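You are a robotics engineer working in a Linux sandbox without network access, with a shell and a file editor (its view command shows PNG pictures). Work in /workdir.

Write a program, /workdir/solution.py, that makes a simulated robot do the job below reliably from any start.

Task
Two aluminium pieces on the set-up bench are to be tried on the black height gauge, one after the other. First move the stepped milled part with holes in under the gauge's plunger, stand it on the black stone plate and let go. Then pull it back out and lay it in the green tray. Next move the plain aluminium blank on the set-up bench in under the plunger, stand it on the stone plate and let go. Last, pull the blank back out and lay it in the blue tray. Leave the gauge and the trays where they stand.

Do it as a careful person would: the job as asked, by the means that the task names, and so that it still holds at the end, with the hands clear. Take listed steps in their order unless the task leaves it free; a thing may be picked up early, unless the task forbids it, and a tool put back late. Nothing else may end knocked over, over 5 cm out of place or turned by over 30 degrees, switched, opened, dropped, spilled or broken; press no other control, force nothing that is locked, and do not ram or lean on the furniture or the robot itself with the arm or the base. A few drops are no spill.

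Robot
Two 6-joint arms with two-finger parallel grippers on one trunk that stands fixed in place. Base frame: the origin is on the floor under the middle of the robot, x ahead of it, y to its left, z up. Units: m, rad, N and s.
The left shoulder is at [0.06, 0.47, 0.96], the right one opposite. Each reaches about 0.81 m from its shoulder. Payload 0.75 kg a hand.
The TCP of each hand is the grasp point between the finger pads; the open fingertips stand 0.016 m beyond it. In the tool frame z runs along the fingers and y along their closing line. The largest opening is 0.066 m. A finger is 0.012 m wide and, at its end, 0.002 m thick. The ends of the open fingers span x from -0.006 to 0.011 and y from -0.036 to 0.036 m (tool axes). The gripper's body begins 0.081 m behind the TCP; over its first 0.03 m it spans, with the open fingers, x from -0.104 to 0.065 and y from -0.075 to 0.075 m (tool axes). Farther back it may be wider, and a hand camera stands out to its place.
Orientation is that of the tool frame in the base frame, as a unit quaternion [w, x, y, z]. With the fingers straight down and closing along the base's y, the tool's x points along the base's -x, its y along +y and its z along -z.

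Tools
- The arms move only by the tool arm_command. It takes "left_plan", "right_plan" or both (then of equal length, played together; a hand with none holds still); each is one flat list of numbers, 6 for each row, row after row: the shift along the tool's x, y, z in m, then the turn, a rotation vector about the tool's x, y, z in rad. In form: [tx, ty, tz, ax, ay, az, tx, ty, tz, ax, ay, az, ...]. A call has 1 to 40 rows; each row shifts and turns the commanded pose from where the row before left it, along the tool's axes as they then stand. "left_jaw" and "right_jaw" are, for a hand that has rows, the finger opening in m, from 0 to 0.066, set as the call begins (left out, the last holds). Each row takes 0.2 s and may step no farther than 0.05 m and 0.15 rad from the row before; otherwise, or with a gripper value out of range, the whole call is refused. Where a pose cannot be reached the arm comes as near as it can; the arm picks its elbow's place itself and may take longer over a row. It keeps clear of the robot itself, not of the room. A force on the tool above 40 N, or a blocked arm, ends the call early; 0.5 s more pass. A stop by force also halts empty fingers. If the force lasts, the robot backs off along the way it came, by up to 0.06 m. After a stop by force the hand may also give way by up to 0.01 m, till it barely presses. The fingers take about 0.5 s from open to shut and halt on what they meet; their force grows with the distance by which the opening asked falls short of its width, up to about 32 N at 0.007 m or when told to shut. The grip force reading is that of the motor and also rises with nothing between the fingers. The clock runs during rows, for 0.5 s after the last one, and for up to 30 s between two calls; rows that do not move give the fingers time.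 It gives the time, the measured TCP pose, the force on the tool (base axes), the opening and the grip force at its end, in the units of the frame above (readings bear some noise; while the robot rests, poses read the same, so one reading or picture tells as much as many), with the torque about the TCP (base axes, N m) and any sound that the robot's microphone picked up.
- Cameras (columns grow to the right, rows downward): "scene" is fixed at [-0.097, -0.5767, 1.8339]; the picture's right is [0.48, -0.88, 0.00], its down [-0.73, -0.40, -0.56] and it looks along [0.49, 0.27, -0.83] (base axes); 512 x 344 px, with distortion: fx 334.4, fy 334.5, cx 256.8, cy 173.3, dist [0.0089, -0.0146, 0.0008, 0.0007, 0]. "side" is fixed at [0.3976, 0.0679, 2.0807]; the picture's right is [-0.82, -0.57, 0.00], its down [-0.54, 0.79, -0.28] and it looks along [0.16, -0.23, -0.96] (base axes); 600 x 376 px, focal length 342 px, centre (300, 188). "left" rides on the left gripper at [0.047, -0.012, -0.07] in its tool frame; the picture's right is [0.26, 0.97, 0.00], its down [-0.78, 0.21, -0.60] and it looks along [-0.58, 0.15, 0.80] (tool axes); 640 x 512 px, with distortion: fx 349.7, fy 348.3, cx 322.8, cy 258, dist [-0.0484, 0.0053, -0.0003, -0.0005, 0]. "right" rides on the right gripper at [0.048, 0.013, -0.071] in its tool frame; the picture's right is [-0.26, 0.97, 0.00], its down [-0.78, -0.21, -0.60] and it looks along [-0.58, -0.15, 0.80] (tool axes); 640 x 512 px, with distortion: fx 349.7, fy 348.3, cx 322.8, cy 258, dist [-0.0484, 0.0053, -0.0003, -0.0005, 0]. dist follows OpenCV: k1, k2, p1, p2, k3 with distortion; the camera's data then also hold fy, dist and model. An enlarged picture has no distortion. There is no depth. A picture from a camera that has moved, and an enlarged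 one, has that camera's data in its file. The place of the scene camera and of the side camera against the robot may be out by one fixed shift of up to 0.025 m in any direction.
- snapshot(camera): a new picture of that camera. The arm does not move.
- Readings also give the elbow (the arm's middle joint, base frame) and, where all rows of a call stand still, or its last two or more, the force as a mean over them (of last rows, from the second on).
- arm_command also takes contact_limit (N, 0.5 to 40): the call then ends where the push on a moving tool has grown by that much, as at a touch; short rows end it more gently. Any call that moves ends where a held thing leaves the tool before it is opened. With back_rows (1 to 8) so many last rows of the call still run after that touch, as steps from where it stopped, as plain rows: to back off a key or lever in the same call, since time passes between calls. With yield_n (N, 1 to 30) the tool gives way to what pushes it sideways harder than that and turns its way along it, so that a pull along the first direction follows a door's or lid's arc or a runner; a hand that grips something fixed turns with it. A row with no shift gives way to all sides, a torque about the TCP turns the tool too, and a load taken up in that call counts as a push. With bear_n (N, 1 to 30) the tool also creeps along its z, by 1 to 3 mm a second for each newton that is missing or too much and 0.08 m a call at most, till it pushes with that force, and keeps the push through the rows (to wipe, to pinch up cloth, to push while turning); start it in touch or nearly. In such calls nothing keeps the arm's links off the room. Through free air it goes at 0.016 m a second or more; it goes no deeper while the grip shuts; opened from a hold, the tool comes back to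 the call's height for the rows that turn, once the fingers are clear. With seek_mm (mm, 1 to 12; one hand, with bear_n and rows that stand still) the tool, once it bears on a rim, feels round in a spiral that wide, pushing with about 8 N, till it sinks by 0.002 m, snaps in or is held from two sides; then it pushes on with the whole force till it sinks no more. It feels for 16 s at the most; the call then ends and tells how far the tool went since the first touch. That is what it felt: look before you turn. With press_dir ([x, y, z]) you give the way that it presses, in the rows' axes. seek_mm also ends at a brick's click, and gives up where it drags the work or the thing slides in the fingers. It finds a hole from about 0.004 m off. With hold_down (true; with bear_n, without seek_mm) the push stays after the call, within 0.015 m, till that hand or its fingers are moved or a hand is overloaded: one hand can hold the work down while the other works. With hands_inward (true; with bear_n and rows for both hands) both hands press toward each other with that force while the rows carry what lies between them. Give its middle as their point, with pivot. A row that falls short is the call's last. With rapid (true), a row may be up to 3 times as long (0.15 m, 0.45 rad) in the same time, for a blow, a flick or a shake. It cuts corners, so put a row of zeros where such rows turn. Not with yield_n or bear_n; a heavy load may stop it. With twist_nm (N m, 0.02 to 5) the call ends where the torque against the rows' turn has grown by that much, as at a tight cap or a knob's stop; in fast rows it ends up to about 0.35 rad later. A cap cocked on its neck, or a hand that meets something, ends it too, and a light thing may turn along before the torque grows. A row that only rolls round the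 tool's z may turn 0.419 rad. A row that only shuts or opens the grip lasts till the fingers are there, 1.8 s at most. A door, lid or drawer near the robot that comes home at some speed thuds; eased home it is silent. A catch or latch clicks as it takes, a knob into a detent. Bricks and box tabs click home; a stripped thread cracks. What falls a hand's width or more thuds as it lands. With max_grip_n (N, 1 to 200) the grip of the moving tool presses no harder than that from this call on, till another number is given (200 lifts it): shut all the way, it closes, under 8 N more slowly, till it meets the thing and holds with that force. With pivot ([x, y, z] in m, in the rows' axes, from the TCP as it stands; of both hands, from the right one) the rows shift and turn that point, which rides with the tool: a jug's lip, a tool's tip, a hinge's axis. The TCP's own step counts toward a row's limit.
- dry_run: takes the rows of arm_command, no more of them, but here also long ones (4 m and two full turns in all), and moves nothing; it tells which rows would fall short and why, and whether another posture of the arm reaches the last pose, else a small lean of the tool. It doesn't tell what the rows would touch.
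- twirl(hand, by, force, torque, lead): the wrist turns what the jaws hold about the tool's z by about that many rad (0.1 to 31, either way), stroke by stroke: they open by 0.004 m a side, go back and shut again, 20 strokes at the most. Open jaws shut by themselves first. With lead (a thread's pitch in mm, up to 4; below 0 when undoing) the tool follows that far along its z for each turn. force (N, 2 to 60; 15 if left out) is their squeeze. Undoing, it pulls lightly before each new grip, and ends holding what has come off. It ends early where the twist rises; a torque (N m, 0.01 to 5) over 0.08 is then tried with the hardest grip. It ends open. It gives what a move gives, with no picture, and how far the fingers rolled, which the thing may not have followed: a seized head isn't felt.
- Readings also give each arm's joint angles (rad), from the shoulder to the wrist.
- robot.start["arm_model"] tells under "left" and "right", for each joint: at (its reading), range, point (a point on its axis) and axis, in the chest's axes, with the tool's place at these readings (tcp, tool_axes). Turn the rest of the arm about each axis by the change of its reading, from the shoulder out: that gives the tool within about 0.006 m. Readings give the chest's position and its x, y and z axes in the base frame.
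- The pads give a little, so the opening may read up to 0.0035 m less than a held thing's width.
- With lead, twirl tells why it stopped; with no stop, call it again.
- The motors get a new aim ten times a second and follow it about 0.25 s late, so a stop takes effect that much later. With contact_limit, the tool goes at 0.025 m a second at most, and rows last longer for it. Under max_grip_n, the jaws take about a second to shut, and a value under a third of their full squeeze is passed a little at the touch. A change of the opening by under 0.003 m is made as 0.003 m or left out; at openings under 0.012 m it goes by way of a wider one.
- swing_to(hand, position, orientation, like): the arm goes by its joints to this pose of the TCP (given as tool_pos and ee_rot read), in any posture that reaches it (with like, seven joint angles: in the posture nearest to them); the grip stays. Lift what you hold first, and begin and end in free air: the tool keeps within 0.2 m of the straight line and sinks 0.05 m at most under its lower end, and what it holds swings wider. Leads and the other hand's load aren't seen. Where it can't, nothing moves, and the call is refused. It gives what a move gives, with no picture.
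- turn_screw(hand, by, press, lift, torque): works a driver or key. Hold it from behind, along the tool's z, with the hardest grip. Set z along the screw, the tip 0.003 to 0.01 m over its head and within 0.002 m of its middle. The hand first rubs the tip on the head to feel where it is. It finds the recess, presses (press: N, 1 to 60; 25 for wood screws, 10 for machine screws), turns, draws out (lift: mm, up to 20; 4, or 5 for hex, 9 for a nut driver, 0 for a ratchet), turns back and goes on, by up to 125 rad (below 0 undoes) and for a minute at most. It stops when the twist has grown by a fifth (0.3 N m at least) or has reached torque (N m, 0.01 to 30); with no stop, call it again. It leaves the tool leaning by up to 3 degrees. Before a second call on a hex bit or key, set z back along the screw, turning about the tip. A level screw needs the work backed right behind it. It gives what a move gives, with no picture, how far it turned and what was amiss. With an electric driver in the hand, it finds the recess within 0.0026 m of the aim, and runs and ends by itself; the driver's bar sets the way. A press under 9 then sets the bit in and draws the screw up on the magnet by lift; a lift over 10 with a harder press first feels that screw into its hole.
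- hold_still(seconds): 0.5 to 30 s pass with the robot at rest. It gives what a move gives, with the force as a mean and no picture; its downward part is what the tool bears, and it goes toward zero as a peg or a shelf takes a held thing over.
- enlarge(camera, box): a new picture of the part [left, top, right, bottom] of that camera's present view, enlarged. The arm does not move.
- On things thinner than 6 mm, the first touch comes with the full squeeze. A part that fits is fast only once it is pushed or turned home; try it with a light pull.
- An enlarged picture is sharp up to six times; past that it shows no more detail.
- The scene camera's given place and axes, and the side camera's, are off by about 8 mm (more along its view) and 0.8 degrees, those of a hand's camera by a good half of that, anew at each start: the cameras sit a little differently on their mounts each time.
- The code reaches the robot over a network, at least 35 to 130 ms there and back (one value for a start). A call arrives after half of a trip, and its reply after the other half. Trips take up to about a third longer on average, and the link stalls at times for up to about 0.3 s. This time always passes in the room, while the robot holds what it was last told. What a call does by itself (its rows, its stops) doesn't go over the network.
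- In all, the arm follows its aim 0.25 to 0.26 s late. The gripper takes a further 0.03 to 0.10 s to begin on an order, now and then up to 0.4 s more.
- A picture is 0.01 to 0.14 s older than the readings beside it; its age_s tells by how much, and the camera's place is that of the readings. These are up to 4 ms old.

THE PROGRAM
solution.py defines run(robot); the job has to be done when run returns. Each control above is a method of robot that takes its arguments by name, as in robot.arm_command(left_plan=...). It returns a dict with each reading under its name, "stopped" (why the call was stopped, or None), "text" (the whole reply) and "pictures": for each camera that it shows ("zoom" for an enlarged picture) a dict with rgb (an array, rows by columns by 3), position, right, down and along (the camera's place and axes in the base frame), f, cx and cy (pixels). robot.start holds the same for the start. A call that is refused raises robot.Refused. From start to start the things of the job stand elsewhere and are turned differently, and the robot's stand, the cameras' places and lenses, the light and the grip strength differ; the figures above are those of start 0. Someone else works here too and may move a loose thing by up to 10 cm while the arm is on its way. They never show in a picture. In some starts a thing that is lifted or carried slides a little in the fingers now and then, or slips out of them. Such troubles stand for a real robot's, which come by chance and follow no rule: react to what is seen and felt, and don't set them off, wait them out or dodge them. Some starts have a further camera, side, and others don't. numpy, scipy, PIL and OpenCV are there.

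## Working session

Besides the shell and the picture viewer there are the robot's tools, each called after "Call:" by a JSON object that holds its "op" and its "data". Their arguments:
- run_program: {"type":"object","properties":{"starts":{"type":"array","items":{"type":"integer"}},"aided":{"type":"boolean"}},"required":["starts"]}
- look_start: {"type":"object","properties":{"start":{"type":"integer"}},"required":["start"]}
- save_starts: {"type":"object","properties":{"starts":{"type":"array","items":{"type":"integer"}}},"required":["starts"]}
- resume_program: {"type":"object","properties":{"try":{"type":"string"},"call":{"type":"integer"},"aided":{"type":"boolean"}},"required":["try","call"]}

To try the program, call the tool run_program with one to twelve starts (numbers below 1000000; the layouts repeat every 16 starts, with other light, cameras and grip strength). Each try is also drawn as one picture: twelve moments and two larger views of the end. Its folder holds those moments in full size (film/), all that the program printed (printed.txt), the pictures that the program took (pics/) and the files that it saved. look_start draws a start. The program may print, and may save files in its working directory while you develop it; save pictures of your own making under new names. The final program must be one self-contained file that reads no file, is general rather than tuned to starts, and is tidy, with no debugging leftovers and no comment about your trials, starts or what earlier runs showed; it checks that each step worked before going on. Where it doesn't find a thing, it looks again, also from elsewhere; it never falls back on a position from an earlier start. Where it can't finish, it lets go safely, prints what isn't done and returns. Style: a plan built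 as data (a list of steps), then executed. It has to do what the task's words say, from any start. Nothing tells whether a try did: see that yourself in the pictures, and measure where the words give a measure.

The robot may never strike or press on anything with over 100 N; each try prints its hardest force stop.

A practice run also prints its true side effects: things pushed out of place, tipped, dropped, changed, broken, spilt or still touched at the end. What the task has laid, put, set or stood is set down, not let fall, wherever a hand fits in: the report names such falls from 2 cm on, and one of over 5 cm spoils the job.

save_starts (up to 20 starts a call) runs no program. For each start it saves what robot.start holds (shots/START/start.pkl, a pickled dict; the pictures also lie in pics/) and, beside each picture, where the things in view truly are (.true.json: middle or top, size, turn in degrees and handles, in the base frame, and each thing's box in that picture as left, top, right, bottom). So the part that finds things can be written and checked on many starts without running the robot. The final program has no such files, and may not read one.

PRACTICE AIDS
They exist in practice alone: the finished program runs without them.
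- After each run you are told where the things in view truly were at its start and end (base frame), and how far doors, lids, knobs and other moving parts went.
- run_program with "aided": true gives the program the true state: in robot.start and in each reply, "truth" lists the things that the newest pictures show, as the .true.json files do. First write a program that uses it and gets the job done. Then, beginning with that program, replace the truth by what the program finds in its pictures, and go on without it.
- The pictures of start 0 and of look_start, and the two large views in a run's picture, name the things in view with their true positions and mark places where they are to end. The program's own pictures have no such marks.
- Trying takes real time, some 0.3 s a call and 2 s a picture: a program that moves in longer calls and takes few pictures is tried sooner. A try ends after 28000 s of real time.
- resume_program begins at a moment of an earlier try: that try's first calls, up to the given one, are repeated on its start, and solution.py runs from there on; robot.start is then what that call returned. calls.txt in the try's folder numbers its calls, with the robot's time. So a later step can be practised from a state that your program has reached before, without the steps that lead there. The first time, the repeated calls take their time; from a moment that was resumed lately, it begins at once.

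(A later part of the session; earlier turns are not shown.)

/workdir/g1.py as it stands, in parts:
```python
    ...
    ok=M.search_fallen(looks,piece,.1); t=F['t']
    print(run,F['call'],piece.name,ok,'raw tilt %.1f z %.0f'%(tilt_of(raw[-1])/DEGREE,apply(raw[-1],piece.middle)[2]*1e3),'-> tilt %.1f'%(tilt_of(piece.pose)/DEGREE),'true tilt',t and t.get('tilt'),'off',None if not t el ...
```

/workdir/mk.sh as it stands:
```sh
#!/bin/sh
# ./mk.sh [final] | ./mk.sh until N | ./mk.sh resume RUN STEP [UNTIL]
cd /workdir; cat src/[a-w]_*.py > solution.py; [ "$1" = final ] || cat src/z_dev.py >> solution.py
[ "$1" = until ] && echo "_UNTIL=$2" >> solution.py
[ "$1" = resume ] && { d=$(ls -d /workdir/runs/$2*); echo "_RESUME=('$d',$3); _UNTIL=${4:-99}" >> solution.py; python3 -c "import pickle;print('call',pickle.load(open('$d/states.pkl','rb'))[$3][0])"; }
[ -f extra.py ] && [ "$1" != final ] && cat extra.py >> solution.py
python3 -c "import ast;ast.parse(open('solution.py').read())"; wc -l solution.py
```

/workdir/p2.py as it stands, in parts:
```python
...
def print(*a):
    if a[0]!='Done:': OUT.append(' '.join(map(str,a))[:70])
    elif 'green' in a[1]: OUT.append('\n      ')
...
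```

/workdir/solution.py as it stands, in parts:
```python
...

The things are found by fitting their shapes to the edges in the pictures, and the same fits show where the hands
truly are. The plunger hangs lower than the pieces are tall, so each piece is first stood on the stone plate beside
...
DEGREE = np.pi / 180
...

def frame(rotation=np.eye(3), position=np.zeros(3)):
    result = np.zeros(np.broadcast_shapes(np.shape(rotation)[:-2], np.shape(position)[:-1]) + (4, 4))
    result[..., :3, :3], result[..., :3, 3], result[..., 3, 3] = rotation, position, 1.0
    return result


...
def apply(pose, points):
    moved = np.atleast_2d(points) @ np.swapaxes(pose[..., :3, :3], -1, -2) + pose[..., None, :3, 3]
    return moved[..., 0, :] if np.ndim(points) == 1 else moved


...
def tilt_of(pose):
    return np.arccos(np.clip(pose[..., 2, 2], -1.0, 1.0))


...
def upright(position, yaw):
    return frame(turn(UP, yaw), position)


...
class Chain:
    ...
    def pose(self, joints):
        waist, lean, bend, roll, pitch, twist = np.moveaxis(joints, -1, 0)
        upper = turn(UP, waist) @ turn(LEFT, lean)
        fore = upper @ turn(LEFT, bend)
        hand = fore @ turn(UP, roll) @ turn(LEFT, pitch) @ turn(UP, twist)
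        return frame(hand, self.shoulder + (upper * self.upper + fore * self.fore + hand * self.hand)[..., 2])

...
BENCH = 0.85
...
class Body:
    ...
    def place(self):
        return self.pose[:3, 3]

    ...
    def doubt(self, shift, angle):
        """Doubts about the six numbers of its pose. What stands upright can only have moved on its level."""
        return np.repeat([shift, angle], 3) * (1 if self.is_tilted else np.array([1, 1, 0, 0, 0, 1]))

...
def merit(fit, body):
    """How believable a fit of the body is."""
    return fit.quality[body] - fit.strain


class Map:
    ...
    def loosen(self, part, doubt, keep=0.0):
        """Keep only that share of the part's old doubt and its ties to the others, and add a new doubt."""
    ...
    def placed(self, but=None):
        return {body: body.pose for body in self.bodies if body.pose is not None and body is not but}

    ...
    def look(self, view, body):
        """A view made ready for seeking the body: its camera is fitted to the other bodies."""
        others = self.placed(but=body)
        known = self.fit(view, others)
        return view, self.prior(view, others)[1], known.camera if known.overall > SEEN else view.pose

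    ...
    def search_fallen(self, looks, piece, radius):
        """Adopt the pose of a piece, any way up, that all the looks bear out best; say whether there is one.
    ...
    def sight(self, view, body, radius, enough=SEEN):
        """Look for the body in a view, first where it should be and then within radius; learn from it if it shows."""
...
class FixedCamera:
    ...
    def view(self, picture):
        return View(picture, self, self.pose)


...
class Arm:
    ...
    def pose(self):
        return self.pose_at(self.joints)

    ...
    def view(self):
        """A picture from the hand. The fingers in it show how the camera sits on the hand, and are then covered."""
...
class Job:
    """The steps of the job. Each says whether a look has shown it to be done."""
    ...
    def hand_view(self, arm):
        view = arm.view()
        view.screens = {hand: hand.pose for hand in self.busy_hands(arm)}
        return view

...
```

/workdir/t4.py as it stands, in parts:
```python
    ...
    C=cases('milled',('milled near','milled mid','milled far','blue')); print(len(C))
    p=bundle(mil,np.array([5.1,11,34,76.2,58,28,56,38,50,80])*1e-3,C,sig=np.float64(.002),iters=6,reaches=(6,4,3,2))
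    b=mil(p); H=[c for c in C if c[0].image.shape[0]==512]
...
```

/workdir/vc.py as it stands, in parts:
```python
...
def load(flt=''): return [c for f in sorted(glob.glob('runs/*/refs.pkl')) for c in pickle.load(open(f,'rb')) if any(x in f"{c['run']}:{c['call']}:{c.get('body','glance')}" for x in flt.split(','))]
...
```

```bash
cd /workdir && cat > g2.py <<'E'
# offline: run 053_173's own pictures through the map, then the fallen search, printing the beliefs
import sys,pickle,glob,json,numpy as np,cv2
from solution import *
import solution as S
D='runs/053_start173/pics/'
def pic(n):
    f=glob.glob(D+'%03d_*.png'%n)[0]; p=json.load(open(f[:-4]+'.json')); p={k:(np.array(v) if isinstance(v,list) else v) for k,v in p.items()}; p['rgb']=cv2.imread(f)[...,::-1].copy(); return f.split('_')[-1][:-4],p
class R:
    start=pickle.load(open('shots/173/start.pkl','rb'))
    def snapshot(s,camera): return {'pictures':{camera:s.p}}
r=R(); J=Job(r); M=J.map
def put(b,x,y,yaw,z=BENCH): b.pose=upright(np.array([x,y,z]),yaw*DEGREE); M.loosen(b,b.doubt(.01,.03))
put(J.gauge,.62,-.038,0); put(J.trays[0],.643,-.262,int(sys.argv[1])); b=J.things['blank']
def hv(n):
    side,r.p=pic(n); return J.hand_view(getattr(J,side))
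for n in (40,42,87,89): print(n,M.sight(hv(n),J.gauge,.12))
fb=S.find_body; FOUND=[]
def fb2(*a):
    x=fb(*a); FOUND.extend(x); return x
S.find_body=fb2
for t,z1,z2,l,r1,r2 in eval(sys.argv[2]):
    tr=J.trays[0]; M.loosen(tr,tr.doubt(.02,.1),keep=1.); put(b,.603,-.307,76,BENCH+.004); print('tray',M.sight(hv(t),tr,.12),tr.place.round(3),round(tr.yaw/DEGREE))
    looks=[]
    for n in (z1,z2):
        p=pic(n)[1]; cam=min(J.cameras,key=lambda c:np.linalg.norm(c.pose[:3,3]-p['position'])); looks.append(M.look(cam.view(p),b))
    for n in (l,r1,r2): looks.append(M.look(hv(n),b))
    FOUND.clear(); ok=M.search_fallen(looks,b,.1)
    rows=sorted([(np.mean([merit(f,b) for f in fits]),tilt_of(fits[0].placed[b])/DEGREE,tilt_of(fits[-1].placed[b])/DEGREE,[round(merit(f,b),2) for f in fits],(apply(fits[-1].placed[b],b.middle)*1e3).round()) for fits in FOUND],key=lambda x:-x[0])
    for x in rows[:2]+[x for x in rows if x[1]<.05][:1]: print('   %.3f tilt %.1f/%.1f'%x[:3],*x[3:])
    print(t,ok,'-> tilt %.1f'%(tilt_of(b.pose)/DEGREE),flush=True)
E
(timeout 500 python3 g2.py 0 "[(382,384,385,388,392,394),(416,418,419,423,427,429),(493,495,496,499,503,505)]" 2>&1 | head -30 > o1.txt) & (timeout 500 python3 g2.py 0 "[(526,528,529,532,537,539),(566,568,569,572,576,578),(923,925,926,929,934,936)]" 2>&1 | head -30 > o2.txt); wait; cat o1.txt o2.txt | sed 's/np.float64//g' | cut -c1-200
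```

```text
40 True
42 True
87 True
89 True
tray True [ 0.647 -0.267  0.85 ] 90
   0.862 tilt 178.5/177.2 [(0.9), (0.86), (0.78), (0.9), (0.88)] [ 612. -311.  872.]
   0.858 tilt 178.5/177.1 [(0.9), (0.85), (0.76), (0.9), (0.88)] [ 612. -311.  872.]
   0.814 tilt 0.0/0.0 [(0.87), (0.84), (0.71), (0.82), (0.82)] [ 608. -311.  874.]
382 True -> tilt 0.0
tray True [ 0.648 -0.266  0.85 ] 90
   0.886 tilt 178.7/177.2 [(0.91), (0.95), (0.79), (0.89), (0.89)] [ 614. -308.  872.]
   0.870 tilt 1.3/2.8 [(0.91), (0.87), (0.79), (0.89), (0.89)] [ 614. -308.  872.]
   0.813 tilt 0.0/0.0 [(0.89), (0.83), (0.71), (0.81), (0.82)] [ 611. -309.  874.]
416 True -> tilt 0.0
tray True [ 0.647 -0.265  0.85 ] 90
   0.862 tilt 1.4/2.8 [(0.9), (0.85), (0.78), (0.88), (0.9)] [ 612. -309.  872.]
   0.862 tilt 178.6/177.1 [(0.9), (0.86), (0.77), (0.89), (0.89)] [ 612. -309.  872.]
   0.799 tilt 0.0/0.0 [(0.88), (0.77), (0.71), (0.82), (0.82)] [ 608. -309.  874.]
493 True -> tilt 0.0
40 True
42 True
87 True
89 True
tray True [ 0.648 -0.266  0.85 ] 90
   0.867 tilt 178.4/177.2 [(0.9), (0.87), (0.78), (0.9), (0.88)] [ 605. -309.  873.]
   0.866 tilt 1.6/2.8 [(0.9), (0.87), (0.78), (0.9), (0.88)] [ 606. -309.  872.]
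   0.815 tilt 0.0/0.0 [(0.87), (0.83), (0.72), (0.82), (0.83)] [ 602. -309.  874.]
526 True -> tilt 0.0
tray True [ 0.648 -0.265  0.85 ] 90
   0.871 tilt 1.5/2.8 [(0.9), (0.86), (0.8), (0.89), (0.9)] [ 613. -309.  872.]
   0.871 tilt 178.5/177.2 [(0.9), (0.86), (0.8), (0.89), (0.9)] [ 613. -309.  872.]
   0.799 tilt 0.0/0.0 [(0.88), (0.77), (0.71), (0.81), (0.82)] [ 609. -309.  874.]
566 True -> tilt 0.0
tray True [ 0.651 -0.263  0.85 ] 90
   0.861 tilt 1.6/2.7 [(0.9), (0.85), (0.79), (0.89), (0.87)] [ 616. -307.  873.]
   0.861 tilt 178.4/177.4 [(0.9), (0.85), (0.79), (0.89), (0.87)] [ 616. -308.  873.]
   0.816 tilt 0.0/0.0 [(0.88), (0.83), (0.72), (0.81), (0.84)] [ 613. -308.  874.]
923 True -> tilt 0.0
```

```bash
cd /workdir && ls extra.py 2>/dev/null; ./mk.sh final && awk 'length>120' solution.py | head -3; python3 -c "import solution"; diff old3/final_v6.py solution.py; cp solution.py old3/final_v7.py; rm -rf old3/src_v7; cp -r src old3/src_v7
```

```text
2166 solution.py
745c745,748
<         """Adopt the pose of a piece, any way up, that all the looks bear out best; say whether there is one."""
---
>         """Adopt the pose of a piece, any way up, that all the looks bear out best; say whether there is one.
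> 
>         A piece that all but stands is taken to stand, since even a tray's rim would tilt it more.
>         """
754a758,761
>         pose = best[-1].placed[piece]
>         stood = self.stood(piece, pose)
>         if piece.lean(pose) < 8 * DEGREE and abs((apply(pose, piece.middle) - apply(stood, piece.middle))[2]) < 0.012:
>             pose = stood
756c763
<             self.adopt(best[-1], piece)
---
>             self.adopt(best[-1]._replace(placed={piece: pose}), piece)
785a793,797
>     def stood(self, piece, pose):
>         """The pose of a piece that is stood upright on what is under its middle at the given pose."""
>         middle = apply(pose, piece.middle)
>         return upright(np.r_[middle[:2], self.floor(middle)], bearing(pose[:, 0]))
> 
2015d2026
<         middle = apply(pose, piece.middle)
2017c2028
<         piece.pose = upright(np.r_[middle[:2], self.map.floor(middle)], bearing(pose[:, 0]))
---
>         piece.pose = self.map.stood(piece, pose)
```

Call:
{"op": "run_program", "data": {"starts": [184,185,186,187,188,189,190,191,192,193,194,195], "aided": false}}

```text
start 184: the program ran to its end; ended at 891 s after 304 calls; force stops 0; side effects: none; picture: runs/057_start184/film.png
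truly, at the start (base frame, m): milled part middle [0.638, -0.2, 0.873], turned 180.0 degrees; gauge plate top [0.648, 0.075, 0.89], turned -90.0 degrees; green parts tray top [0.64, 0.417, 0.854], turned 104.0 degrees; aluminium blank middle [0.636, -0.46, 0.87], turned 66.0 degrees; blue blank tray top [0.668, -0.15, 0.854], turned -90.0 degrees; start button middle [-0.025, -0.648, 1.105], slid to -0.0 (shut 0.0, open 0.004); gauge plunger middle [0.648, 0.075, 1.081], slid to -0.0 (shut 0.0, open 0.07); vise clamp switch middle [-0.042, -0.64, 1.19], turned to -45.0 degrees (shut -45.0, open 45.0); height gauge middle [0.648, 0.11, 0.995], turned -90.0 degrees; stop button middle [-0.095, -0.648, 1.105], slid to -0.0 (shut 0.0, open 0.004); emergency stop button middle [-0.095, -0.628, 1.02], slid to 0.0 (shut 0.0, open 0.008); main switch middle [-0.042, -0.64, 1.285], turned to 45.0 degrees (shut -45.0, open 45.0)
truly, at the end (base frame, m): milled part middle [0.639, 0.419, 0.873], turned -148.0 degrees; gauge plate top [0.648, 0.075, 0.89], turned -90.0 degrees; green parts tray top [0.64, 0.417, 0.854], turned 104.0 degrees; aluminium blank middle [0.692, -0.151, 0.874], turned 85.0 degrees; blue blank tray top [0.668, -0.15, 0.854], turned -90.0 degrees; green parts tray middle [0.64, 0.417, 0.861], turned 104.0 degrees; start button middle [-0.025, -0.648, 1.105], slid to -0.0 (shut 0.0, open 0.004); vise clamp switch middle [-0.042, -0.64, 1.19], turned to -45.0 degrees (shut -45.0, open 45.0)
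truly, parts that move: start button slides from 0 (shut) to 4 (open) mm: -0 at the start, -0 to -0 on the way, -0 at the end; gauge plunger slides from 0 (shut) to 70 (open) mm: -0 at the start, -0 to 27.4 on the way, -0 at the end; vise clamp switch turns from -45 (shut) to 45 (open) degrees: -45 at the start, -45 to -45 on the way, -45 at the end; stop button slides from 0 (shut) to 4 (open) mm: -0 at the start, -0 to -0 on the way, -0 at the end; emergency stop button slides from 0 (shut) to 8 (open) mm: 0 at the start, 0 to 0 on the way, 0 at the end; main switch turns from -45 (shut) to 45 (open) degrees: 45 at the start, 45 to 45 on the way, 45 at the end; bench vise right jaw slides from 0 (shut) to 6 (open) mm: 0 at the start, 0 to 0 on the way, 0 at the end; bench vise lever turns from -35 (shut) to 35 (open) degrees: 35 at the start, 35 to 35 on the way, 35 at the end
Done: bring the arms to rest
Done: find the gauge, the trays and the pieces
Done: stand the milled part on the stone plate
Done: move the milled part in under the plunger and let go
Done: pull the milled part back out
Done: lay the milled part in the green tray
Done: stand the blank on the stone plate
Done: move the blank in under the plunger and let go
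Done: pull the blank back out
Done: lay the blank in the blue tray
Done: take the hands clear

start 185: the program ran to its end; ended at 832 s after 285 calls; force stops 0; side effects: none; picture: runs/057_start185/film.png
truly, at the start (base frame, m): milled part middle [0.644, -0.2, 0.873], turned 180.0 degrees; gauge plate top [0.654, 0.075, 0.89], turned -90.0 degrees; green parts tray top [0.609, 0.405, 0.854], turned 81.0 degrees; aluminium blank middle [0.665, -0.463, 0.87], turned 53.0 degrees; blue blank tray top [0.674, -0.15, 0.854], turned -90.0 degrees; gauge plunger middle [0.654, 0.075, 1.081], slid to -0.0 (shut 0.0, open 0.07); height gauge middle [0.654, 0.11, 0.995], turned -90.0 degrees; emergency stop button middle [-0.095, -0.628, 1.02], slid to 0.0 (shut 0.0, open 0.008)
truly, at the end (base frame, m): milled part middle [0.609, 0.407, 0.873], turned -159.0 degrees; gauge plate top [0.653, 0.075, 0.89], turned -90.0 degrees; green parts tray top [0.609, 0.405, 0.854], turned 81.0 degrees; aluminium blank middle [0.696, -0.153, 0.874], turned 87.0 degrees; blue blank tray top [0.673, -0.151, 0.854], turned -90.0 degrees; green parts tray middle [0.609, 0.405, 0.861], turned 81.0 degrees
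truly, parts that move: gauge plunger slides from 0 (shut) to 70 (open) mm: -0 at the start, -0 to 34.5 on the way, -0 at the end; emergency stop button slides from 0 (shut) to 8 (open) mm: 0 at the start, 0 to 0 on the way, 0 at the end; bench vise right jaw slides from 0 (shut) to 6 (open) mm: 0 at the start, 0 to 0 on the way, 0 at the end; bench vise lever turns from -35 (shut) to 35 (open) degrees: 35 at the start, 35 to 35 on the way, 35 at the end; gauge data button slides from 0 (shut) to 2 (open) mm: -0 at the start, -0 to -0 on the way, -0 at the end; bench vise left jaw slides from 0 (shut) to 6 (open) mm: 0 at the start, 0 to 0 on the way, 0 at the end; parts scale tare button slides from 0 (shut) to 2 (open) mm: -0 at the start, -0 to -0 on the way, -0 at the end
Done: bring the arms to rest
Done: find the gauge, the trays and the pieces
Done: stand the milled part on the stone plate
Done: move the milled part in under the plunger and let go
Done: pull the milled part back out
Done: lay the milled part in the green tray
Done: stand the blank on the stone plate
Done: move the blank in under the plunger and let go
Done: pull the blank back out
Done: lay the blank in the blue tray
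Done: take the hands clear

start 186: the program ran to its end; ended at 794 s after 285 calls; force stops 2, the hardest at 40 N; side effects: none; picture: runs/057_start186/film.png
truly, at the start (base frame, m): milled part middle [0.61, -0.285, 0.873], turned -180.0 degrees; gauge plate top [0.62, -0.01, 0.89], turned -90.0 degrees; green parts tray top [0.64, 0.285, 0.854], turned -90.0 degrees; aluminium blank middle [0.587, -0.48, 0.87], turned -143.0 degrees; blue blank tray top [0.64, -0.235, 0.854], turned -90.0 degrees; start button middle [-0.025, -0.648, 1.105], slid to -0.0 (shut 0.0, open 0.004); gauge plunger middle [0.62, -0.01, 1.081], slid to -0.0 (shut 0.0, open 0.07); vise clamp switch middle [-0.042, -0.641, 1.19], turned to -45.0 degrees (shut -45.0, open 45.0); height gauge middle [0.62, 0.025, 0.995], turned -90.0 degrees; stop button middle [-0.095, -0.648, 1.105], slid to -0.0 (shut 0.0, open 0.004); emergency stop button middle [-0.095, -0.628, 1.02], slid to 0.0 (shut 0.0, open 0.008); main switch middle [-0.042, -0.641, 1.285], turned to 45.0 degrees (shut -45.0, open 45.0)
truly, at the end (base frame, m): milled part middle [0.642, 0.287, 0.873], turned -165.0 degrees; gauge plate top [0.62, -0.01, 0.89], turned -90.0 degrees; green parts tray top [0.64, 0.285, 0.854], turned -90.0 degrees; aluminium blank middle [0.643, -0.235, 0.874], turned -105.0 degrees; blue blank tray top [0.64, -0.235, 0.854], turned -90.0 degrees; green parts tray middle [0.64, 0.285, 0.861], turned -90.0 degrees; vise clamp switch middle [-0.042, -0.641, 1.19], turned to -45.0 degrees (shut -45.0, open 45.0); blue blank tray middle [0.64, -0.235, 0.861], turned -90.0 degrees
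truly, parts that move: start button slides from 0 (shut) to 4 (open) mm: -0 at the start, -0 to -0 on the way, -0 at the end; gauge plunger slides from 0 (shut) to 70 (open) mm: -0 at the start, -0 to 26.9 on the way, -0 at the end; vise clamp switch turns from -45 (shut) to 45 (open) degrees: -45 at the start, -45 to -45 on the way, -45 at the end; stop button slides from 0 (shut) to 4 (open) mm: -0 at the start, -0 to -0 on the way, -0 at the end; emergency stop button slides from 0 (shut) to 8 (open) mm: 0 at the start, 0 to 0 on the way, 0 at the end; main switch turns from -45 (shut) to 45 (open) degrees: 45 at the start, 45 to 45 on the way, 45 at the end; bench vise right jaw slides from 0 (shut) to 6 (open) mm: 0 at the start, 0 to 0 on the way, 0 at the end; bench vise lever turns from -35 (shut) to 35 (open) degrees: 35 at the start, 35 to 35 on the way, 35 at the end
Done: bring the arms to rest
Done: find the gauge, the trays and the pieces
Done: stand the milled part on the stone plate
Done: move the milled part in under the plunger and let go
Done: pull the milled part back out
Done: lay the milled part in the green tray
Done: stand the blank on the stone plate
Done: move the blank in under the plunger and let go
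Done: pull the blank back out
Done: lay the blank in the blue tray
Done: take the hands clear

start 187: the program ran to its end; ended at 749 s after 272 calls; force stops 0; side effects: none; picture: runs/057_start187/film.png
truly, at the start (base frame, m): milled part middle [0.572, -0.3, 0.873], turned -180.0 degrees; gauge plate top [0.582, -0.025, 0.89], turned -90.0 degrees; green parts tray top [0.602, 0.27, 0.854], turned -90.0 degrees; aluminium blank middle [0.616, -0.469, 0.87], turned -10.0 degrees; blue blank tray top [0.602, -0.25, 0.854], turned -90.0 degrees; gauge plunger middle [0.582, -0.025, 1.081], slid to -0.0 (shut 0.0, open 0.07); blue blank tray middle [0.602, -0.25, 0.861], turned -90.0 degrees; height gauge middle [0.582, 0.01, 0.995], turned -90.0 degrees; green parts tray middle [0.602, 0.27, 0.861], turned -90.0 degrees
truly, at the end (base frame, m): milled part middle [0.6, 0.276, 0.873], turned -164.0 degrees; gauge plate top [0.583, -0.025, 0.89], turned -90.0 degrees; green parts tray top [0.602, 0.27, 0.854], turned -90.0 degrees; aluminium blank middle [0.605, -0.252, 0.874], turned -15.0 degrees; blue blank tray top [0.602, -0.25, 0.854], turned -90.0 degrees; green parts tray middle [0.602, 0.27, 0.861], turned -90.0 degrees; blue blank tray middle [0.602, -0.25, 0.861], turned -90.0 degrees
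truly, parts that move: gauge plunger slides from 0 (shut) to 70 (open) mm: -0 at the start, -0 to 22.9 on the way, -0 at the end; bench vise right jaw slides from 0 (shut) to 6 (open) mm: 0 at the start, 0 to 0 on the way, 0 at the end; gauge data button slides from 0 (shut) to 2 (open) mm: -0 at the start, -0 to -0 on the way, -0 at the end; bench vise left jaw slides from 0 (shut) to 6 (open) mm: 0 at the start, 0 to 0 on the way, 0 at the end; bench vise lever turns from -35 (shut) to 35 (open) degrees: 35 at the start, 35 to 35 on the way, 35 at the end; parts scale tare button slides from 0 (shut) to 2 (open) mm: -0 at the start, -0 to -0 on the way, -0 at the end
Done: bring the arms to rest
Done: find the gauge, the trays and the pieces
Done: stand the milled part on the stone plate
Done: move the milled part in under the plunger and let go
Done: pull the milled part back out
Done: lay the milled part in the green tray
Done: stand the blank on the stone plate
Done: move the blank in under the plunger and let go
Done: pull the blank back out
Done: lay the blank in the blue tray
Done: take the hands clear

start 188: the program ran to its end; ended at 848 s after 299 calls; force stops 0; side effects: none; picture: runs/057_start188/film.png
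truly, at the start (base frame, m): milled part middle [0.578, -0.2, 0.873], turned 180.0 degrees; gauge plate top [0.588, 0.075, 0.89], turned -90.0 degrees; green parts tray top [0.611, 0.377, 0.854], turned -94.0 degrees; aluminium blank middle [0.566, -0.44, 0.87], turned 1.0 degrees; blue blank tray top [0.608, -0.15, 0.854], turned -90.0 degrees; vise clamp switch middle [-0.042, -0.64, 1.19], turned to -45.0 degrees (shut -45.0, open 45.0); gauge plunger middle [0.588, 0.075, 1.081], slid to -0.0 (shut 0.0, open 0.07); gauge data button middle [0.588, 0.057, 1.044], slid to -0.0 (shut 0.0, open 0.002); stop button middle [-0.095, -0.648, 1.105], slid to -0.0 (shut 0.0, open 0.004); emergency stop button middle [-0.095, -0.628, 1.02], slid to 0.0 (shut 0.0, open 0.008); height gauge middle [0.588, 0.11, 0.995], turned -90.0 degrees; reset button middle [-0.165, -0.648, 1.105], slid to -0.0 (shut 0.0, open 0.004)
truly, at the end (base frame, m): milled part middle [0.613, 0.38, 0.873], turned -156.0 degrees; gauge plate top [0.587, 0.075, 0.89], turned -90.0 degrees; green parts tray top [0.613, 0.376, 0.854], turned -95.0 degrees; aluminium blank middle [0.612, -0.128, 0.874], turned -10.0 degrees; blue blank tray top [0.608, -0.15, 0.854], turned -90.0 degrees; green parts tray middle [0.613, 0.376, 0.861], turned -95.0 degrees; vise clamp switch middle [-0.042, -0.64, 1.19], turned to -45.0 degrees (shut -45.0, open 45.0)
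truly, parts that move: vise clamp switch turns from -45 (shut) to 45 (open) degrees: -45 at the start, -45 to -45 on the way, -45 at the end; gauge plunger slides from 0 (shut) to 70 (open) mm: -0 at the start, -0 to 33.9 on the way, -0 at the end; gauge data button slides from 0 (shut) to 2 (open) mm: -0 at the start, -0 to -0 on the way, -0 at the end; stop button slides from 0 (shut) to 4 (open) mm: -0 at the start, -0 to -0 on the way, -0 at the end; emergency stop button slides from 0 (shut) to 8 (open) mm: 0 at the start, 0 to 0 on the way, 0 at the end; reset button slides from 0 (shut) to 4 (open) mm: -0 at the start, -0 to -0 on the way, -0 at the end; bench vise right jaw slides from 0 (shut) to 6 (open) mm: 0 at the start, 0 to 0 on the way, 0 at the end; bench vise left jaw slides from 0 (shut) to 6 (open) mm: 0 at the start, 0 to 0 on the way, 0 at the end
Done: bring the arms to rest
Done: find the gauge, the trays and the pieces
Done: stand the milled part on the stone plate
Done: move the milled part in under the plunger and let go
Done: pull the milled part back out
Done: lay the milled part in the green tray
Done: stand the blank on the stone plate
Done: move the blank in under the plunger and let go
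Done: pull the blank back out
Done: lay the blank in the blue tray
Done: take the hands clear

start 189: the program ran to its end; ended at 824 s after 288 calls; force stops 0; side effects: none; picture: runs/057_start189/film.png
truly, at the start (base frame, m): milled part middle [0.61, -0.313, 0.873], turned -180.0 degrees; gauge plate top [0.62, -0.038, 0.89], turned -90.0 degrees; green parts tray top [0.613, 0.316, 0.854], turned 163.0 degrees; aluminium blank middle [0.662, -0.474, 0.87], turned 167.0 degrees; blue blank tray top [0.64, -0.263, 0.854], turned -90.0 degrees; start button middle [-0.025, -0.648, 1.105], slid to -0.0 (shut 0.0, open 0.004); gauge plunger middle [0.62, -0.038, 1.081], slid to -0.0 (shut 0.0, open 0.07); vise clamp switch middle [-0.042, -0.641, 1.19], turned to -45.0 degrees (shut -45.0, open 45.0); height gauge middle [0.62, -0.003, 0.995], turned -90.0 degrees; stop button middle [-0.095, -0.648, 1.105], slid to -0.0 (shut 0.0, open 0.004); emergency stop button middle [-0.095, -0.628, 1.02], slid to 0.0 (shut 0.0, open 0.008); main switch middle [-0.042, -0.641, 1.285], turned to 45.0 degrees (shut -45.0, open 45.0); reset button middle [-0.165, -0.648, 1.105], slid to -0.0 (shut 0.0, open 0.004); work light switch middle [-0.148, -0.641, 1.19], turned to 45.0 degrees (shut -45.0, open 45.0)
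truly, at the end (base frame, m): milled part middle [0.616, 0.319, 0.873], turned -167.0 degrees; gauge plate top [0.62, -0.038, 0.89], turned -90.0 degrees; green parts tray top [0.613, 0.316, 0.854], turned 163.0 degrees; aluminium blank middle [0.645, -0.262, 0.874], turned 149.0 degrees; blue blank tray top [0.641, -0.258, 0.854], turned -91.0 degrees; green parts tray middle [0.613, 0.316, 0.861], turned 163.0 degrees; start button middle [-0.025, -0.648, 1.105], slid to -0.0 (shut 0.0, open 0.004); blue blank tray middle [0.641, -0.258, 0.861], turned -91.0 degrees; vise clamp switch middle [-0.042, -0.641, 1.19], turned to -45.0 degrees (shut -45.0, open 45.0)
truly, parts that move: start button slides from 0 (shut) to 4 (open) mm: -0 at the start, -0 to -0 on the way, -0 at the end; gauge plunger slides from 0 (shut) to 70 (open) mm: -0 at the start, -0 to 30.1 on the way, -0 at the end; vise clamp switch turns from -45 (shut) to 45 (open) degrees: -45 at the start, -45 to -45 on the way, -45 at the end; stop button slides from 0 (shut) to 4 (open) mm: -0 at the start, -0 to -0 on the way, -0 at the end; emergency stop button slides from 0 (shut) to 8 (open) mm: 0 at the start, 0 to 0 on the way, 0 at the end; main switch turns from -45 (shut) to 45 (open) degrees: 45 at the start, 45 to 45 on the way, 45 at the end; reset button slides from 0 (shut) to 4 (open) mm: -0 at the start, -0 to -0 on the way, -0 at the end; work light switch turns from -45 (shut) to 45 (open) degrees: 45 at the start, 45 to 45 on the way, 45 at the end
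Done: bring the arms to rest
Done: find the gauge, the trays and the pieces
Done: stand the milled part on the stone plate
Done: move the milled part in under the plunger and let go
Done: pull the milled part back out
Done: lay the milled part in the green tray
Done: stand the blank on the stone plate
Done: move the blank in under the plunger and let go
Done: pull the blank back out
Done: lay the blank in the blue tray
Done: take the hands clear

start 190: the program ran to its end; ended at 968 s after 333 calls; force stops 0; side effects: none; picture: runs/057_start190/film.png
truly, at the start (base frame, m): milled part middle [0.61, -0.257, 0.873], turned -180.0 degrees; gauge plate top [0.62, 0.018, 0.89], turned -90.0 degrees; green parts tray top [0.606, 0.394, 0.854], turned -175.0 degrees; aluminium blank middle [0.61, -0.476, 0.87], turned 96.0 degrees; blue blank tray top [0.64, -0.207, 0.854], turned -90.0 degrees; start button middle [-0.025, -0.648, 1.105], slid to -0.0 (shut 0.0, open 0.004); main switch middle [-0.042, -0.641, 1.285], turned to 45.0 degrees (shut -45.0, open 45.0); emergency stop button middle [-0.095, -0.628, 1.02], slid to 0.0 (shut 0.0, open 0.008); gauge plunger middle [0.62, 0.018, 1.081], slid to -0.0 (shut 0.0, open 0.07); height gauge middle [0.62, 0.053, 0.995], turned -90.0 degrees; work light switch middle [-0.148, -0.641, 1.19], turned to 45.0 degrees (shut -45.0, open 45.0); program switch middle [-0.148, -0.641, 1.285], turned to -45.0 degrees (shut -45.0, open 45.0)
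truly, at the end (base frame, m): milled part middle [0.607, 0.397, 0.873], turned -160.0 degrees; gauge plate top [0.621, 0.017, 0.89], turned -90.0 degrees; green parts tray top [0.606, 0.394, 0.854], turned -175.0 degrees; aluminium blank middle [0.608, -0.241, 0.874], turned 176.0 degrees; blue blank tray top [0.607, -0.237, 0.854], turned -79.0 degrees; green parts tray middle [0.606, 0.394, 0.861], turned -175.0 degrees; start button middle [-0.025, -0.648, 1.105], slid to -0.0 (shut 0.0, open 0.004); blue blank tray middle [0.607, -0.237, 0.861], turned -79.0 degrees; vise clamp switch middle [-0.042, -0.641, 1.19], turned to -45.0 degrees (shut -45.0, open 45.0)
truly, parts that move: start button slides from 0 (shut) to 4 (open) mm: -0 at the start, -0 to -0 on the way, -0 at the end; main switch turns from -45 (shut) to 45 (open) degrees: 45 at the start, 45 to 45 on the way, 45 at the end; emergency stop button slides from 0 (shut) to 8 (open) mm: 0 at the start, 0 to 0 on the way, 0 at the end; gauge plunger slides from 0 (shut) to 70 (open) mm: -0 at the start, -0 to 59.6 on the way, -0 at the end; work light switch turns from -45 (shut) to 45 (open) degrees: 45 at the start, 45 to 45 on the way, 45 at the end; program switch turns from -45 (shut) to 45 (open) degrees: -45 at the start, -45 to -45 on the way, -45 at the end; gauge data button slides from 0 (shut) to 2 (open) mm: -0 at the start, -0 to -0 on the way, -0 at the end; bench vise right jaw slides from 0 (shut) to 6 (open) mm: 0 at the start, 0 to 0 on the way, 0 at the end
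Done: bring the arms to rest
Done: find the gauge, the trays and the pieces
Done: stand the milled part on the stone plate
Done: move the milled part in under the plunger and let go
Done: pull the milled part back out
Done: lay the milled part in the green tray
Done: stand the blank on the stone plate
Done: move the blank in under the plunger and let go
Done: pull the blank back out
Done: lay the blank in the blue tray
Done: take the hands clear

start 191: the program ran to its end; ended at 817 s after 280 calls; force stops 0; side effects: none; picture: runs/057_start191/film.png
truly, at the start (base frame, m): milled part middle [0.61, -0.306, 0.873], turned -180.0 degrees; gauge plate top [0.62, -0.031, 0.89], turned -90.0 degrees; green parts tray top [0.62, 0.332, 0.854], turned 97.0 degrees; aluminium blank middle [0.726, -0.435, 0.87], turned 73.0 degrees; blue blank tray top [0.64, -0.256, 0.854], turned -90.0 degrees; gauge plunger middle [0.62, -0.031, 1.081], slid to -0.0 (shut 0.0, open 0.07); height gauge middle [0.62, 0.004, 0.995], turned -90.0 degrees; blue blank tray middle [0.64, -0.256, 0.861], turned -90.0 degrees
truly, at the end (base frame, m): milled part middle [0.623, 0.336, 0.873], turned -158.0 degrees; gauge plate top [0.62, -0.031, 0.89], turned -90.0 degrees; green parts tray top [0.62, 0.332, 0.854], turned 97.0 degrees; aluminium blank middle [0.64, -0.257, 0.874], turned 104.0 degrees; blue blank tray top [0.64, -0.256, 0.854], turned -90.0 degrees; green parts tray middle [0.62, 0.332, 0.861], turned 97.0 degrees; blue blank tray middle [0.64, -0.256, 0.861], turned -90.0 degrees
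truly, parts that move: gauge plunger slides from 0 (shut) to 70 (open) mm: -0 at the start, -0 to 43.1 on the way, -0 at the end; start button slides from 0 (shut) to 4 (open) mm: -0 at the start, -0 to -0 on the way, -0 at the end; gauge data button slides from 0 (shut) to 2 (open) mm: -0 at the start, -0 to -0 on the way, -0 at the end; bench vise right jaw slides from 0 (shut) to 6 (open) mm: 0 at the start, 0 to 0 on the way, 0 at the end; bench vise lever turns from -35 (shut) to 35 (open) degrees: 35 at the start, 35 to 35 on the way, 35 at the end; bench vise left jaw slides from 0 (shut) to 6 (open) mm: 0 at the start, 0 to 0 on the way, 0 at the end; parts scale tare button slides from 0 (shut) to 2 (open) mm: -0 at the start, -0 to -0 on the way, -0 at the end
Done: bring the arms to rest
Done: find the gauge, the trays and the pieces
Done: stand the milled part on the stone plate
Done: move the milled part in under the plunger and let go
Done: pull the milled part back out
Done: lay the milled part in the green tray
Done: stand the blank on the stone plate
Done: move the blank in under the plunger and let go
Done: pull the blank back out
Done: lay the blank in the blue tray
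Done: take the hands clear

start 192: the program ran to its end; ended at 1011 s after 336 calls; force stops 0; side effects: none; picture: runs/057_start192/film.png
truly, at the start (base frame, m): milled part middle [0.622, -0.45, 0.873], turned 180.0 degrees; gauge plate top [0.632, -0.175, 0.89], turned -90.0 degrees; green parts tray top [0.647, 0.144, 0.854], turned -177.0 degrees; aluminium blank middle [0.635, -0.707, 0.87], turned 8.0 degrees; blue blank tray top [0.652, -0.4, 0.854], turned -90.0 degrees; gauge plunger middle [0.632, -0.175, 1.081], slid to -0.0 (shut 0.0, open 0.07); gauge data button middle [0.632, -0.193, 1.044], slid to -0.0 (shut 0.0, open 0.002)
truly, at the end (base frame, m): milled part middle [0.599, 0.098, 0.873], turned 124.0 degrees; gauge plate top [0.632, -0.175, 0.89], turned -90.0 degrees; green parts tray top [0.647, 0.144, 0.854], turned -177.0 degrees; aluminium blank middle [0.654, -0.401, 0.874], turned 60.0 degrees; blue blank tray top [0.652, -0.4, 0.854], turned -90.0 degrees; blue blank tray middle [0.652, -0.4, 0.861], turned -90.0 degrees; gauge plunger middle [0.632, -0.175, 1.081], slid to -0.0 (shut 0.0, open 0.07)
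truly, parts that move: gauge plunger slides from 0 (shut) to 70 (open) mm: -0 at the start, -0 to 30.3 on the way, -0 at the end; gauge data button slides from 0 (shut) to 2 (open) mm: -0 at the start, -0 to -0 on the way, -0 at the end; bench vise right jaw slides from 0 (shut) to 6 (open) mm: 0 at the start, 0 to 0 on the way, 0 at the end; bench vise left jaw slides from 0 (shut) to 6 (open) mm: 0 at the start, 0 to 0 on the way, 0 at the end; bench vise lever turns from -35 (shut) to 35 (open) degrees: 35 at the start, 35 to 35 on the way, 35 at the end; parts scale tare button slides from 0 (shut) to 2 (open) mm: -0 at the start, -0 to -0 on the way, -0 at the end
Done: bring the arms to rest
Done: find the gauge, the trays and the pieces
Done: stand the milled part on the stone plate
Setback: the right arm was held up: stopped in row 4 (right hand): the held thing left the tool; the commanded pose is now the measured one
Done: move the milled part in under the plunger and let go
Done: pull the milled part back out
Done: lay the milled part in the green tray
Done: stand the blank on the stone plate
Done: move the blank in under the plunger and let go
Done: pull the blank back out
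Setback: the right arm was held up: stopped in row 10 (right hand): the held thing left the tool; the commanded pose is now the measured one
Done: lay the blank in the blue tray
Done: take the hands clear

start 193: the program ran to its end; ended at 682 s after 245 calls; force stops 0; side effects: none; picture: runs/057_start193/film.png
truly, at the start (base frame, m): milled part middle [0.61, -0.343, 0.873], turned 180.0 degrees; gauge plate top [0.62, -0.068, 0.89], turned -90.0 degrees; green parts tray top [0.604, 0.265, 0.854], turned 84.0 degrees; aluminium blank middle [0.547, -0.514, 0.87], turned 38.0 degrees; blue blank tray top [0.64, -0.293, 0.854], turned -90.0 degrees; gauge plunger middle [0.62, -0.068, 1.081], slid to -0.0 (shut 0.0, open 0.07); blue blank tray middle [0.64, -0.293, 0.861], turned -90.0 degrees; height gauge middle [0.62, -0.033, 0.995], turned -90.0 degrees; green parts tray middle [0.604, 0.265, 0.861], turned 84.0 degrees
truly, at the end (base frame, m): milled part middle [0.602, 0.268, 0.873], turned -156.0 degrees; gauge plate top [0.62, -0.068, 0.89], turned -90.0 degrees; green parts tray top [0.604, 0.265, 0.854], turned 84.0 degrees; aluminium blank middle [0.64, -0.295, 0.874], turned 90.0 degrees; blue blank tray top [0.64, -0.293, 0.854], turned -90.0 degrees; green parts tray middle [0.604, 0.265, 0.861], turned 84.0 degrees; blue blank tray middle [0.64, -0.293, 0.861], turned -90.0 degrees; start button middle [-0.025, -0.698, 1.105], slid to -0.0 (shut 0.0, open 0.004)
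truly, parts that move: gauge plunger slides from 0 (shut) to 70 (open) mm: -0 at the start, -0 to 29.3 on the way, -0 at the end; bench vise right jaw slides from 0 (shut) to 6 (open) mm: 0 at the start, 0 to 0 on the way, 0 at the end; start button slides from 0 (shut) to 4 (open) mm: -0 at the start, -0 to -0 on the way, -0 at the end; gauge data button slides from 0 (shut) to 2 (open) mm: -0 at the start, -0 to -0 on the way, -0 at the end; bench vise lever turns from -35 (shut) to 35 (open) degrees: 35 at the start, 35 to 35 on the way, 35 at the end; bench vise left jaw slides from 0 (shut) to 6 (open) mm: 0 at the start, 0 to 0 on the way, 0 at the end; parts scale tare button slides from 0 (shut) to 2 (open) mm: -0 at the start, -0 to -0 on the way, -0 at the end
Done: bring the arms to rest
Done: find the gauge, the trays and the pieces
Done: stand the milled part on the stone plate
Done: move the milled part in under the plunger and let go
Done: pull the milled part back out
Done: lay the milled part in the green tray
Done: stand the blank on the stone plate
Done: move the blank in under the plunger and let go
Done: pull the blank back out
Done: lay the blank in the blue tray
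Done: take the hands clear

start 194: the program ran to its end; ended at 1012 s after 335 calls; force stops 0; side effects: none; picture: runs/057_start194/film.png
truly, at the start (base frame, m): milled part middle [0.61, -0.268, 0.873], turned -180.0 degrees; gauge plate top [0.62, 0.007, 0.89], turned -90.0 degrees; green parts tray top [0.591, 0.435, 0.854], turned 91.0 degrees; aluminium blank middle [0.592, -0.424, 0.87], turned 75.0 degrees; blue blank tray top [0.64, -0.218, 0.854], turned -90.0 degrees; start button middle [-0.025, -0.648, 1.105], slid to -0.0 (shut 0.0, open 0.004); vise clamp switch middle [-0.042, -0.641, 1.19], turned to -45.0 degrees (shut -45.0, open 45.0); stop button middle [-0.095, -0.648, 1.105], slid to -0.0 (shut 0.0, open 0.004); gauge plunger middle [0.62, 0.007, 1.081], slid to -0.0 (shut 0.0, open 0.07); gauge data button middle [0.62, -0.011, 1.044], slid to -0.0 (shut 0.0, open 0.002); emergency stop button middle [-0.095, -0.628, 1.02], slid to 0.0 (shut 0.0, open 0.008); height gauge middle [0.62, 0.042, 0.995], turned -90.0 degrees
truly, at the end (base frame, m): milled part middle [0.59, 0.436, 0.873], turned -148.0 degrees; gauge plate top [0.621, 0.006, 0.89], turned -90.0 degrees; green parts tray top [0.591, 0.435, 0.854], turned 91.0 degrees; aluminium blank middle [0.666, -0.219, 0.874], turned 76.0 degrees; blue blank tray top [0.64, -0.218, 0.854], turned -90.0 degrees; green parts tray middle [0.591, 0.435, 0.861], turned 91.0 degrees; start button middle [-0.025, -0.648, 1.105], slid to -0.0 (shut 0.0, open 0.004)
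truly, parts that move: start button slides from 0 (shut) to 4 (open) mm: -0 at the start, -0 to -0 on the way, -0 at the end; vise clamp switch turns from -45 (shut) to 45 (open) degrees: -45 at the start, -45 to -45 on the way, -45 at the end; stop button slides from 0 (shut) to 4 (open) mm: -0 at the start, -0 to -0 on the way, -0 at the end; gauge plunger slides from 0 (shut) to 70 (open) mm: -0 at the start, -0 to 24.3 on the way, -0 at the end; gauge data button slides from 0 (shut) to 2 (open) mm: -0 at the start, -0 to -0 on the way, -0 at the end; emergency stop button slides from 0 (shut) to 8 (open) mm: 0 at the start, 0 to 0 on the way, 0 at the end; bench vise right jaw slides from 0 (shut) to 6 (open) mm: 0 at the start, 0 to 0 on the way, 0 at the end; bench vise lever turns from -35 (shut) to 35 (open) degrees: 35 at the start, 35 to 35 on the way, 35 at the end
Done: bring the arms to rest
Done: find the gauge, the trays and the pieces
Done: stand the milled part on the stone plate
Done: move the milled part in under the plunger and let go
Done: pull the milled part back out
Setback: the left arm was held up: stopped in row 18 (left hand): the held thing left the tool; the commanded pose is now the measured one
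Setback: the left arm was held up: stopped in row 15 (left hand): the held thing left the tool; the commanded pose is now the measured one
Done: lay the milled part in the green tray
Done: stand the blank on the stone plate
Done: move the blank in under the plunger and let go
Done: pull the blank back out
Done: lay the blank in the blue tray
Done: take the hands clear

start 195: the program ran to its end; ended at 847 s after 295 calls; force stops 0; side effects: none; picture: runs/057_start195/film.png
truly, at the start (base frame, m): milled part middle [0.61, -0.241, 0.873], turned 180.0 degrees; gauge plate top [0.62, 0.034, 0.89], turned -90.0 degrees; green parts tray top [0.609, 0.348, 0.854], turned 175.0 degrees; aluminium blank middle [0.56, -0.432, 0.87], turned -95.0 degrees; blue blank tray top [0.64, -0.191, 0.854], turned -90.0 degrees; gauge plunger middle [0.62, 0.034, 1.081], slid to -0.0 (shut 0.0, open 0.07); gauge data button middle [0.62, 0.016, 1.044], slid to -0.0 (shut 0.0, open 0.002); height gauge middle [0.62, 0.069, 0.995], turned -90.0 degrees; emergency stop button middle [-0.095, -0.628, 1.02], slid to 0.0 (shut 0.0, open 0.008)
truly, at the end (base frame, m): milled part middle [0.609, 0.349, 0.873], turned -171.0 degrees; gauge plate top [0.621, 0.033, 0.89], turned -90.0 degrees; green parts tray top [0.609, 0.348, 0.854], turned 175.0 degrees; aluminium blank middle [0.662, -0.192, 0.874], turned -105.0 degrees; blue blank tray top [0.64, -0.191, 0.854], turned -90.0 degrees; green parts tray middle [0.609, 0.348, 0.861], turned 175.0 degrees
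truly, parts that move: gauge plunger slides from 0 (shut) to 70 (open) mm: -0 at the start, -0 to 27.3 on the way, -0 at the end; gauge data button slides from 0 (shut) to 2 (open) mm: -0 at the start, -0 to -0 on the way, -0 at the end; emergency stop button slides from 0 (shut) to 8 (open) mm: 0 at the start, 0 to 0 on the way, 0 at the end; bench vise right jaw slides from 0 (shut) to 6 (open) mm: 0 at the start, 0 to 0 on the way, 0 at the end; bench vise lever turns from -35 (shut) to 35 (open) degrees: 35 at the start, 35 to 35 on the way, 35 at the end; bench vise left jaw slides from 0 (shut) to 6 (open) mm: 0 at the start, 0 to 0 on the way, 0 at the end; parts scale tare button slides from 0 (shut) to 2 (open) mm: -0 at the start, -0 to -0 on the way, -0 at the end
Done: bring the arms to rest
Done: find the gauge, the trays and the pieces
Done: stand the milled part on the stone plate
Done: move the milled part in under the plunger and let go
Done: pull the milled part back out
Done: lay the milled part in the green tray
Done: stand the blank on the stone plate
Done: move the blank in under the plunger and let go
Done: pull the blank back out
Done: lay the blank in the blue tray
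Done: take the hands clear
```

```bash
cd /workdir; d=runs/057_start190; ls $d/pics/*.png | xargs -n1 basename | sed 's/.png//' | tr '\n' ' ' | cut -c1-2000; echo; ls $d/film; awk '{printf "%s:%d%s ", $1,$2,substr($4,1,1)}' $d/calls.txt | cut -c1-3500
```

```text
000_left 000_right 000_scene 000_side 010_zoom 011_zoom 012_zoom 013_zoom 014_zoom 015_zoom 016_zoom 017_zoom 018_zoom 019_zoom 020_zoom 021_zoom 022_zoom 024_zoom 025_zoom 026_zoom 028_zoom 030_zoom 033_right 035_right 038_right 043_right 058_right 069_right 074_left 076_left 078_left 082_left 093_right 097_right 107_right 127_right 129_right 134_right 141_right 153_right 158_left 160_left 164_left 166_left 168_left 172_left 189_right 196_right 219_right 224_left 227_left 250_left 252_left 255_right 259_right 273_right 282_right 287_left 291_left 300_right 304_right 309_right 327_right 329_right 333_right 341_right 353_right 355_right 357_right 362_right 379_right 381_right 

00_0s.png
01_29s.png
02_85s.png
03_110s.png
04_147s.png
05_220s.png
06_286s.png
07_408s.png
08_511s.png
09_638s.png
10_882s.png
11_968s.png
1:6a 2:9a 3:10s 4:17a 5:23a 6:24s 7:24e 8:24e 9:24e 10:25e 11:25e 12:25e 13:26e 14:26e 15:26e 16:26e 17:26e 18:26e 19:29e 20:31e 21:33e 22:35e 23:43e 24:46e 25:54a 26:54s 27:58a 28:58s 29:69a 30:69s 31:78a 32:80a 33:82a 34:82s 35:84a 36:87a 37:88a 38:90a 39:92a 40:93a 41:97a 42:100a 43:104a 44:107a 45:107s 46:109a 47:111a 48:113a 49:114a 50:118a 51:122a 52:127a 53:127s 54:139a 55:146a 56:146s 57:150a 58:150s 59:152a 60:152s 61:158a 62:161a 63:161s 64:164a 65:165a 66:167a 67:171a 68:172a 69:176a 70:180a 71:187a 72:187s 73:195a 74:198a 75:198s 76:200a 77:204a 78:205a 79:207a 80:209a 81:210a 82:212a 83:218a 84:218s 85:220a 86:227a 87:229a 88:230a 89:232a 90:237a 91:241a 92:244a 93:245a 94:247a 95:252a 96:257a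 97:266a 98:268a 99:274a 100:274s 101:278a 102:278s 103:285a 104:288a 105:289a 106:289s 107:293a 108:294a 109:298a 110:300a 111:305a 112:305s 113:307a 114:312a 115:313a 116:315a 117:316a 118:318a 119:319a 120:323a 121:327a 122:333a 123:334s 124:343a 125:344a 126:347a 127:347s 128:356a 129:356s 130:360a 131:362a 132:363s 133:367a 134:367s 135:376a 136:376s 137:383a 138:386a 139:386s 140:388a 141:392a 142:394a 143:395a 144:399a 145:407a 146:409a 147:411a 148:412a 149:413a 150:422a 151:425a 152:428a 153:430a 154:430s 155:432a 156:437a 157:439a 158:441a 159:449a 160:452a 161:452s 162:454a 163:463a 164:464a 165:466a 166:467a 167:469a 168:470a 169:472a 170:476a 171:479a 172:488a 173:489a 174:490a 175:492a 176:497a 177:502a 178:510a 179:512a 180:521a 181:521s 182:531a 183:539a 184:540a 185:540s 186:548a 187:551a 188:551s 189:554a 190:558a 191:559a 192:561a 193:562a 194:564a 195:566a 196:573a 197:577a 198:581a 199:584a 200:587a 201:591a 202:593a 203:595a 204:597a 205:598a 206:602a 207:605a 208:611a 209:611s 210:615a 211:615s 212:626a 213:630a 214:630s 215:637a 216:640a 217:640s 218:643a 219:646a 220:647a 221:650a 222:651a 223:654a 224:658a 225:661a 226:664a 227:668a 228:672a 229:676a 230:676s 231:678a 232:680a 233:682a 234:683a 235:684a 236:688a 237:692a 238:697a 239:697s 240:711a 241:720a 242:721a 243:721s 244:727a 245:730a 246:732a 247:732s 248:735a 249:736a 250:741a 251:742a 252:746a 253:750a 254:757a 255:757s 256:765a 257:768a 258:769a 259:769s 260:772a 261:775a 262:777a 263:783a 264:783s 265:785a 266:792a 267:794a 268:796a 269:797a 270:802a 271:806a 272:808a 273:810a 274:811a 275:817a 276:821a 277:830a 278:832a 279:836a 280:836s 281:839a 282:839s 283:844a 284:847a 285:849a 286:849s 287:852a 288:856a 289:857a 290:859a 291:860a 292:862a 293:868a 294:868s 295:870a 296:874a 297:876a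 298:877a 299:879a 300:880a 301:881a 302:885a 303:888a 304:894a 305:894s 306:898a 307:898s 308:906a 309:906s 310:913a 311:915a 312:917a 313:919a 314:919s 315:921a 316:924a 317:926a 318:928a 319:931a 320:935a 321:938a 322:941a 323:943a 324:944a 325:946a 326:947a 327:950a 328:952a 329:960a 330:960s 331:962a 332:963s 333:967a 
```

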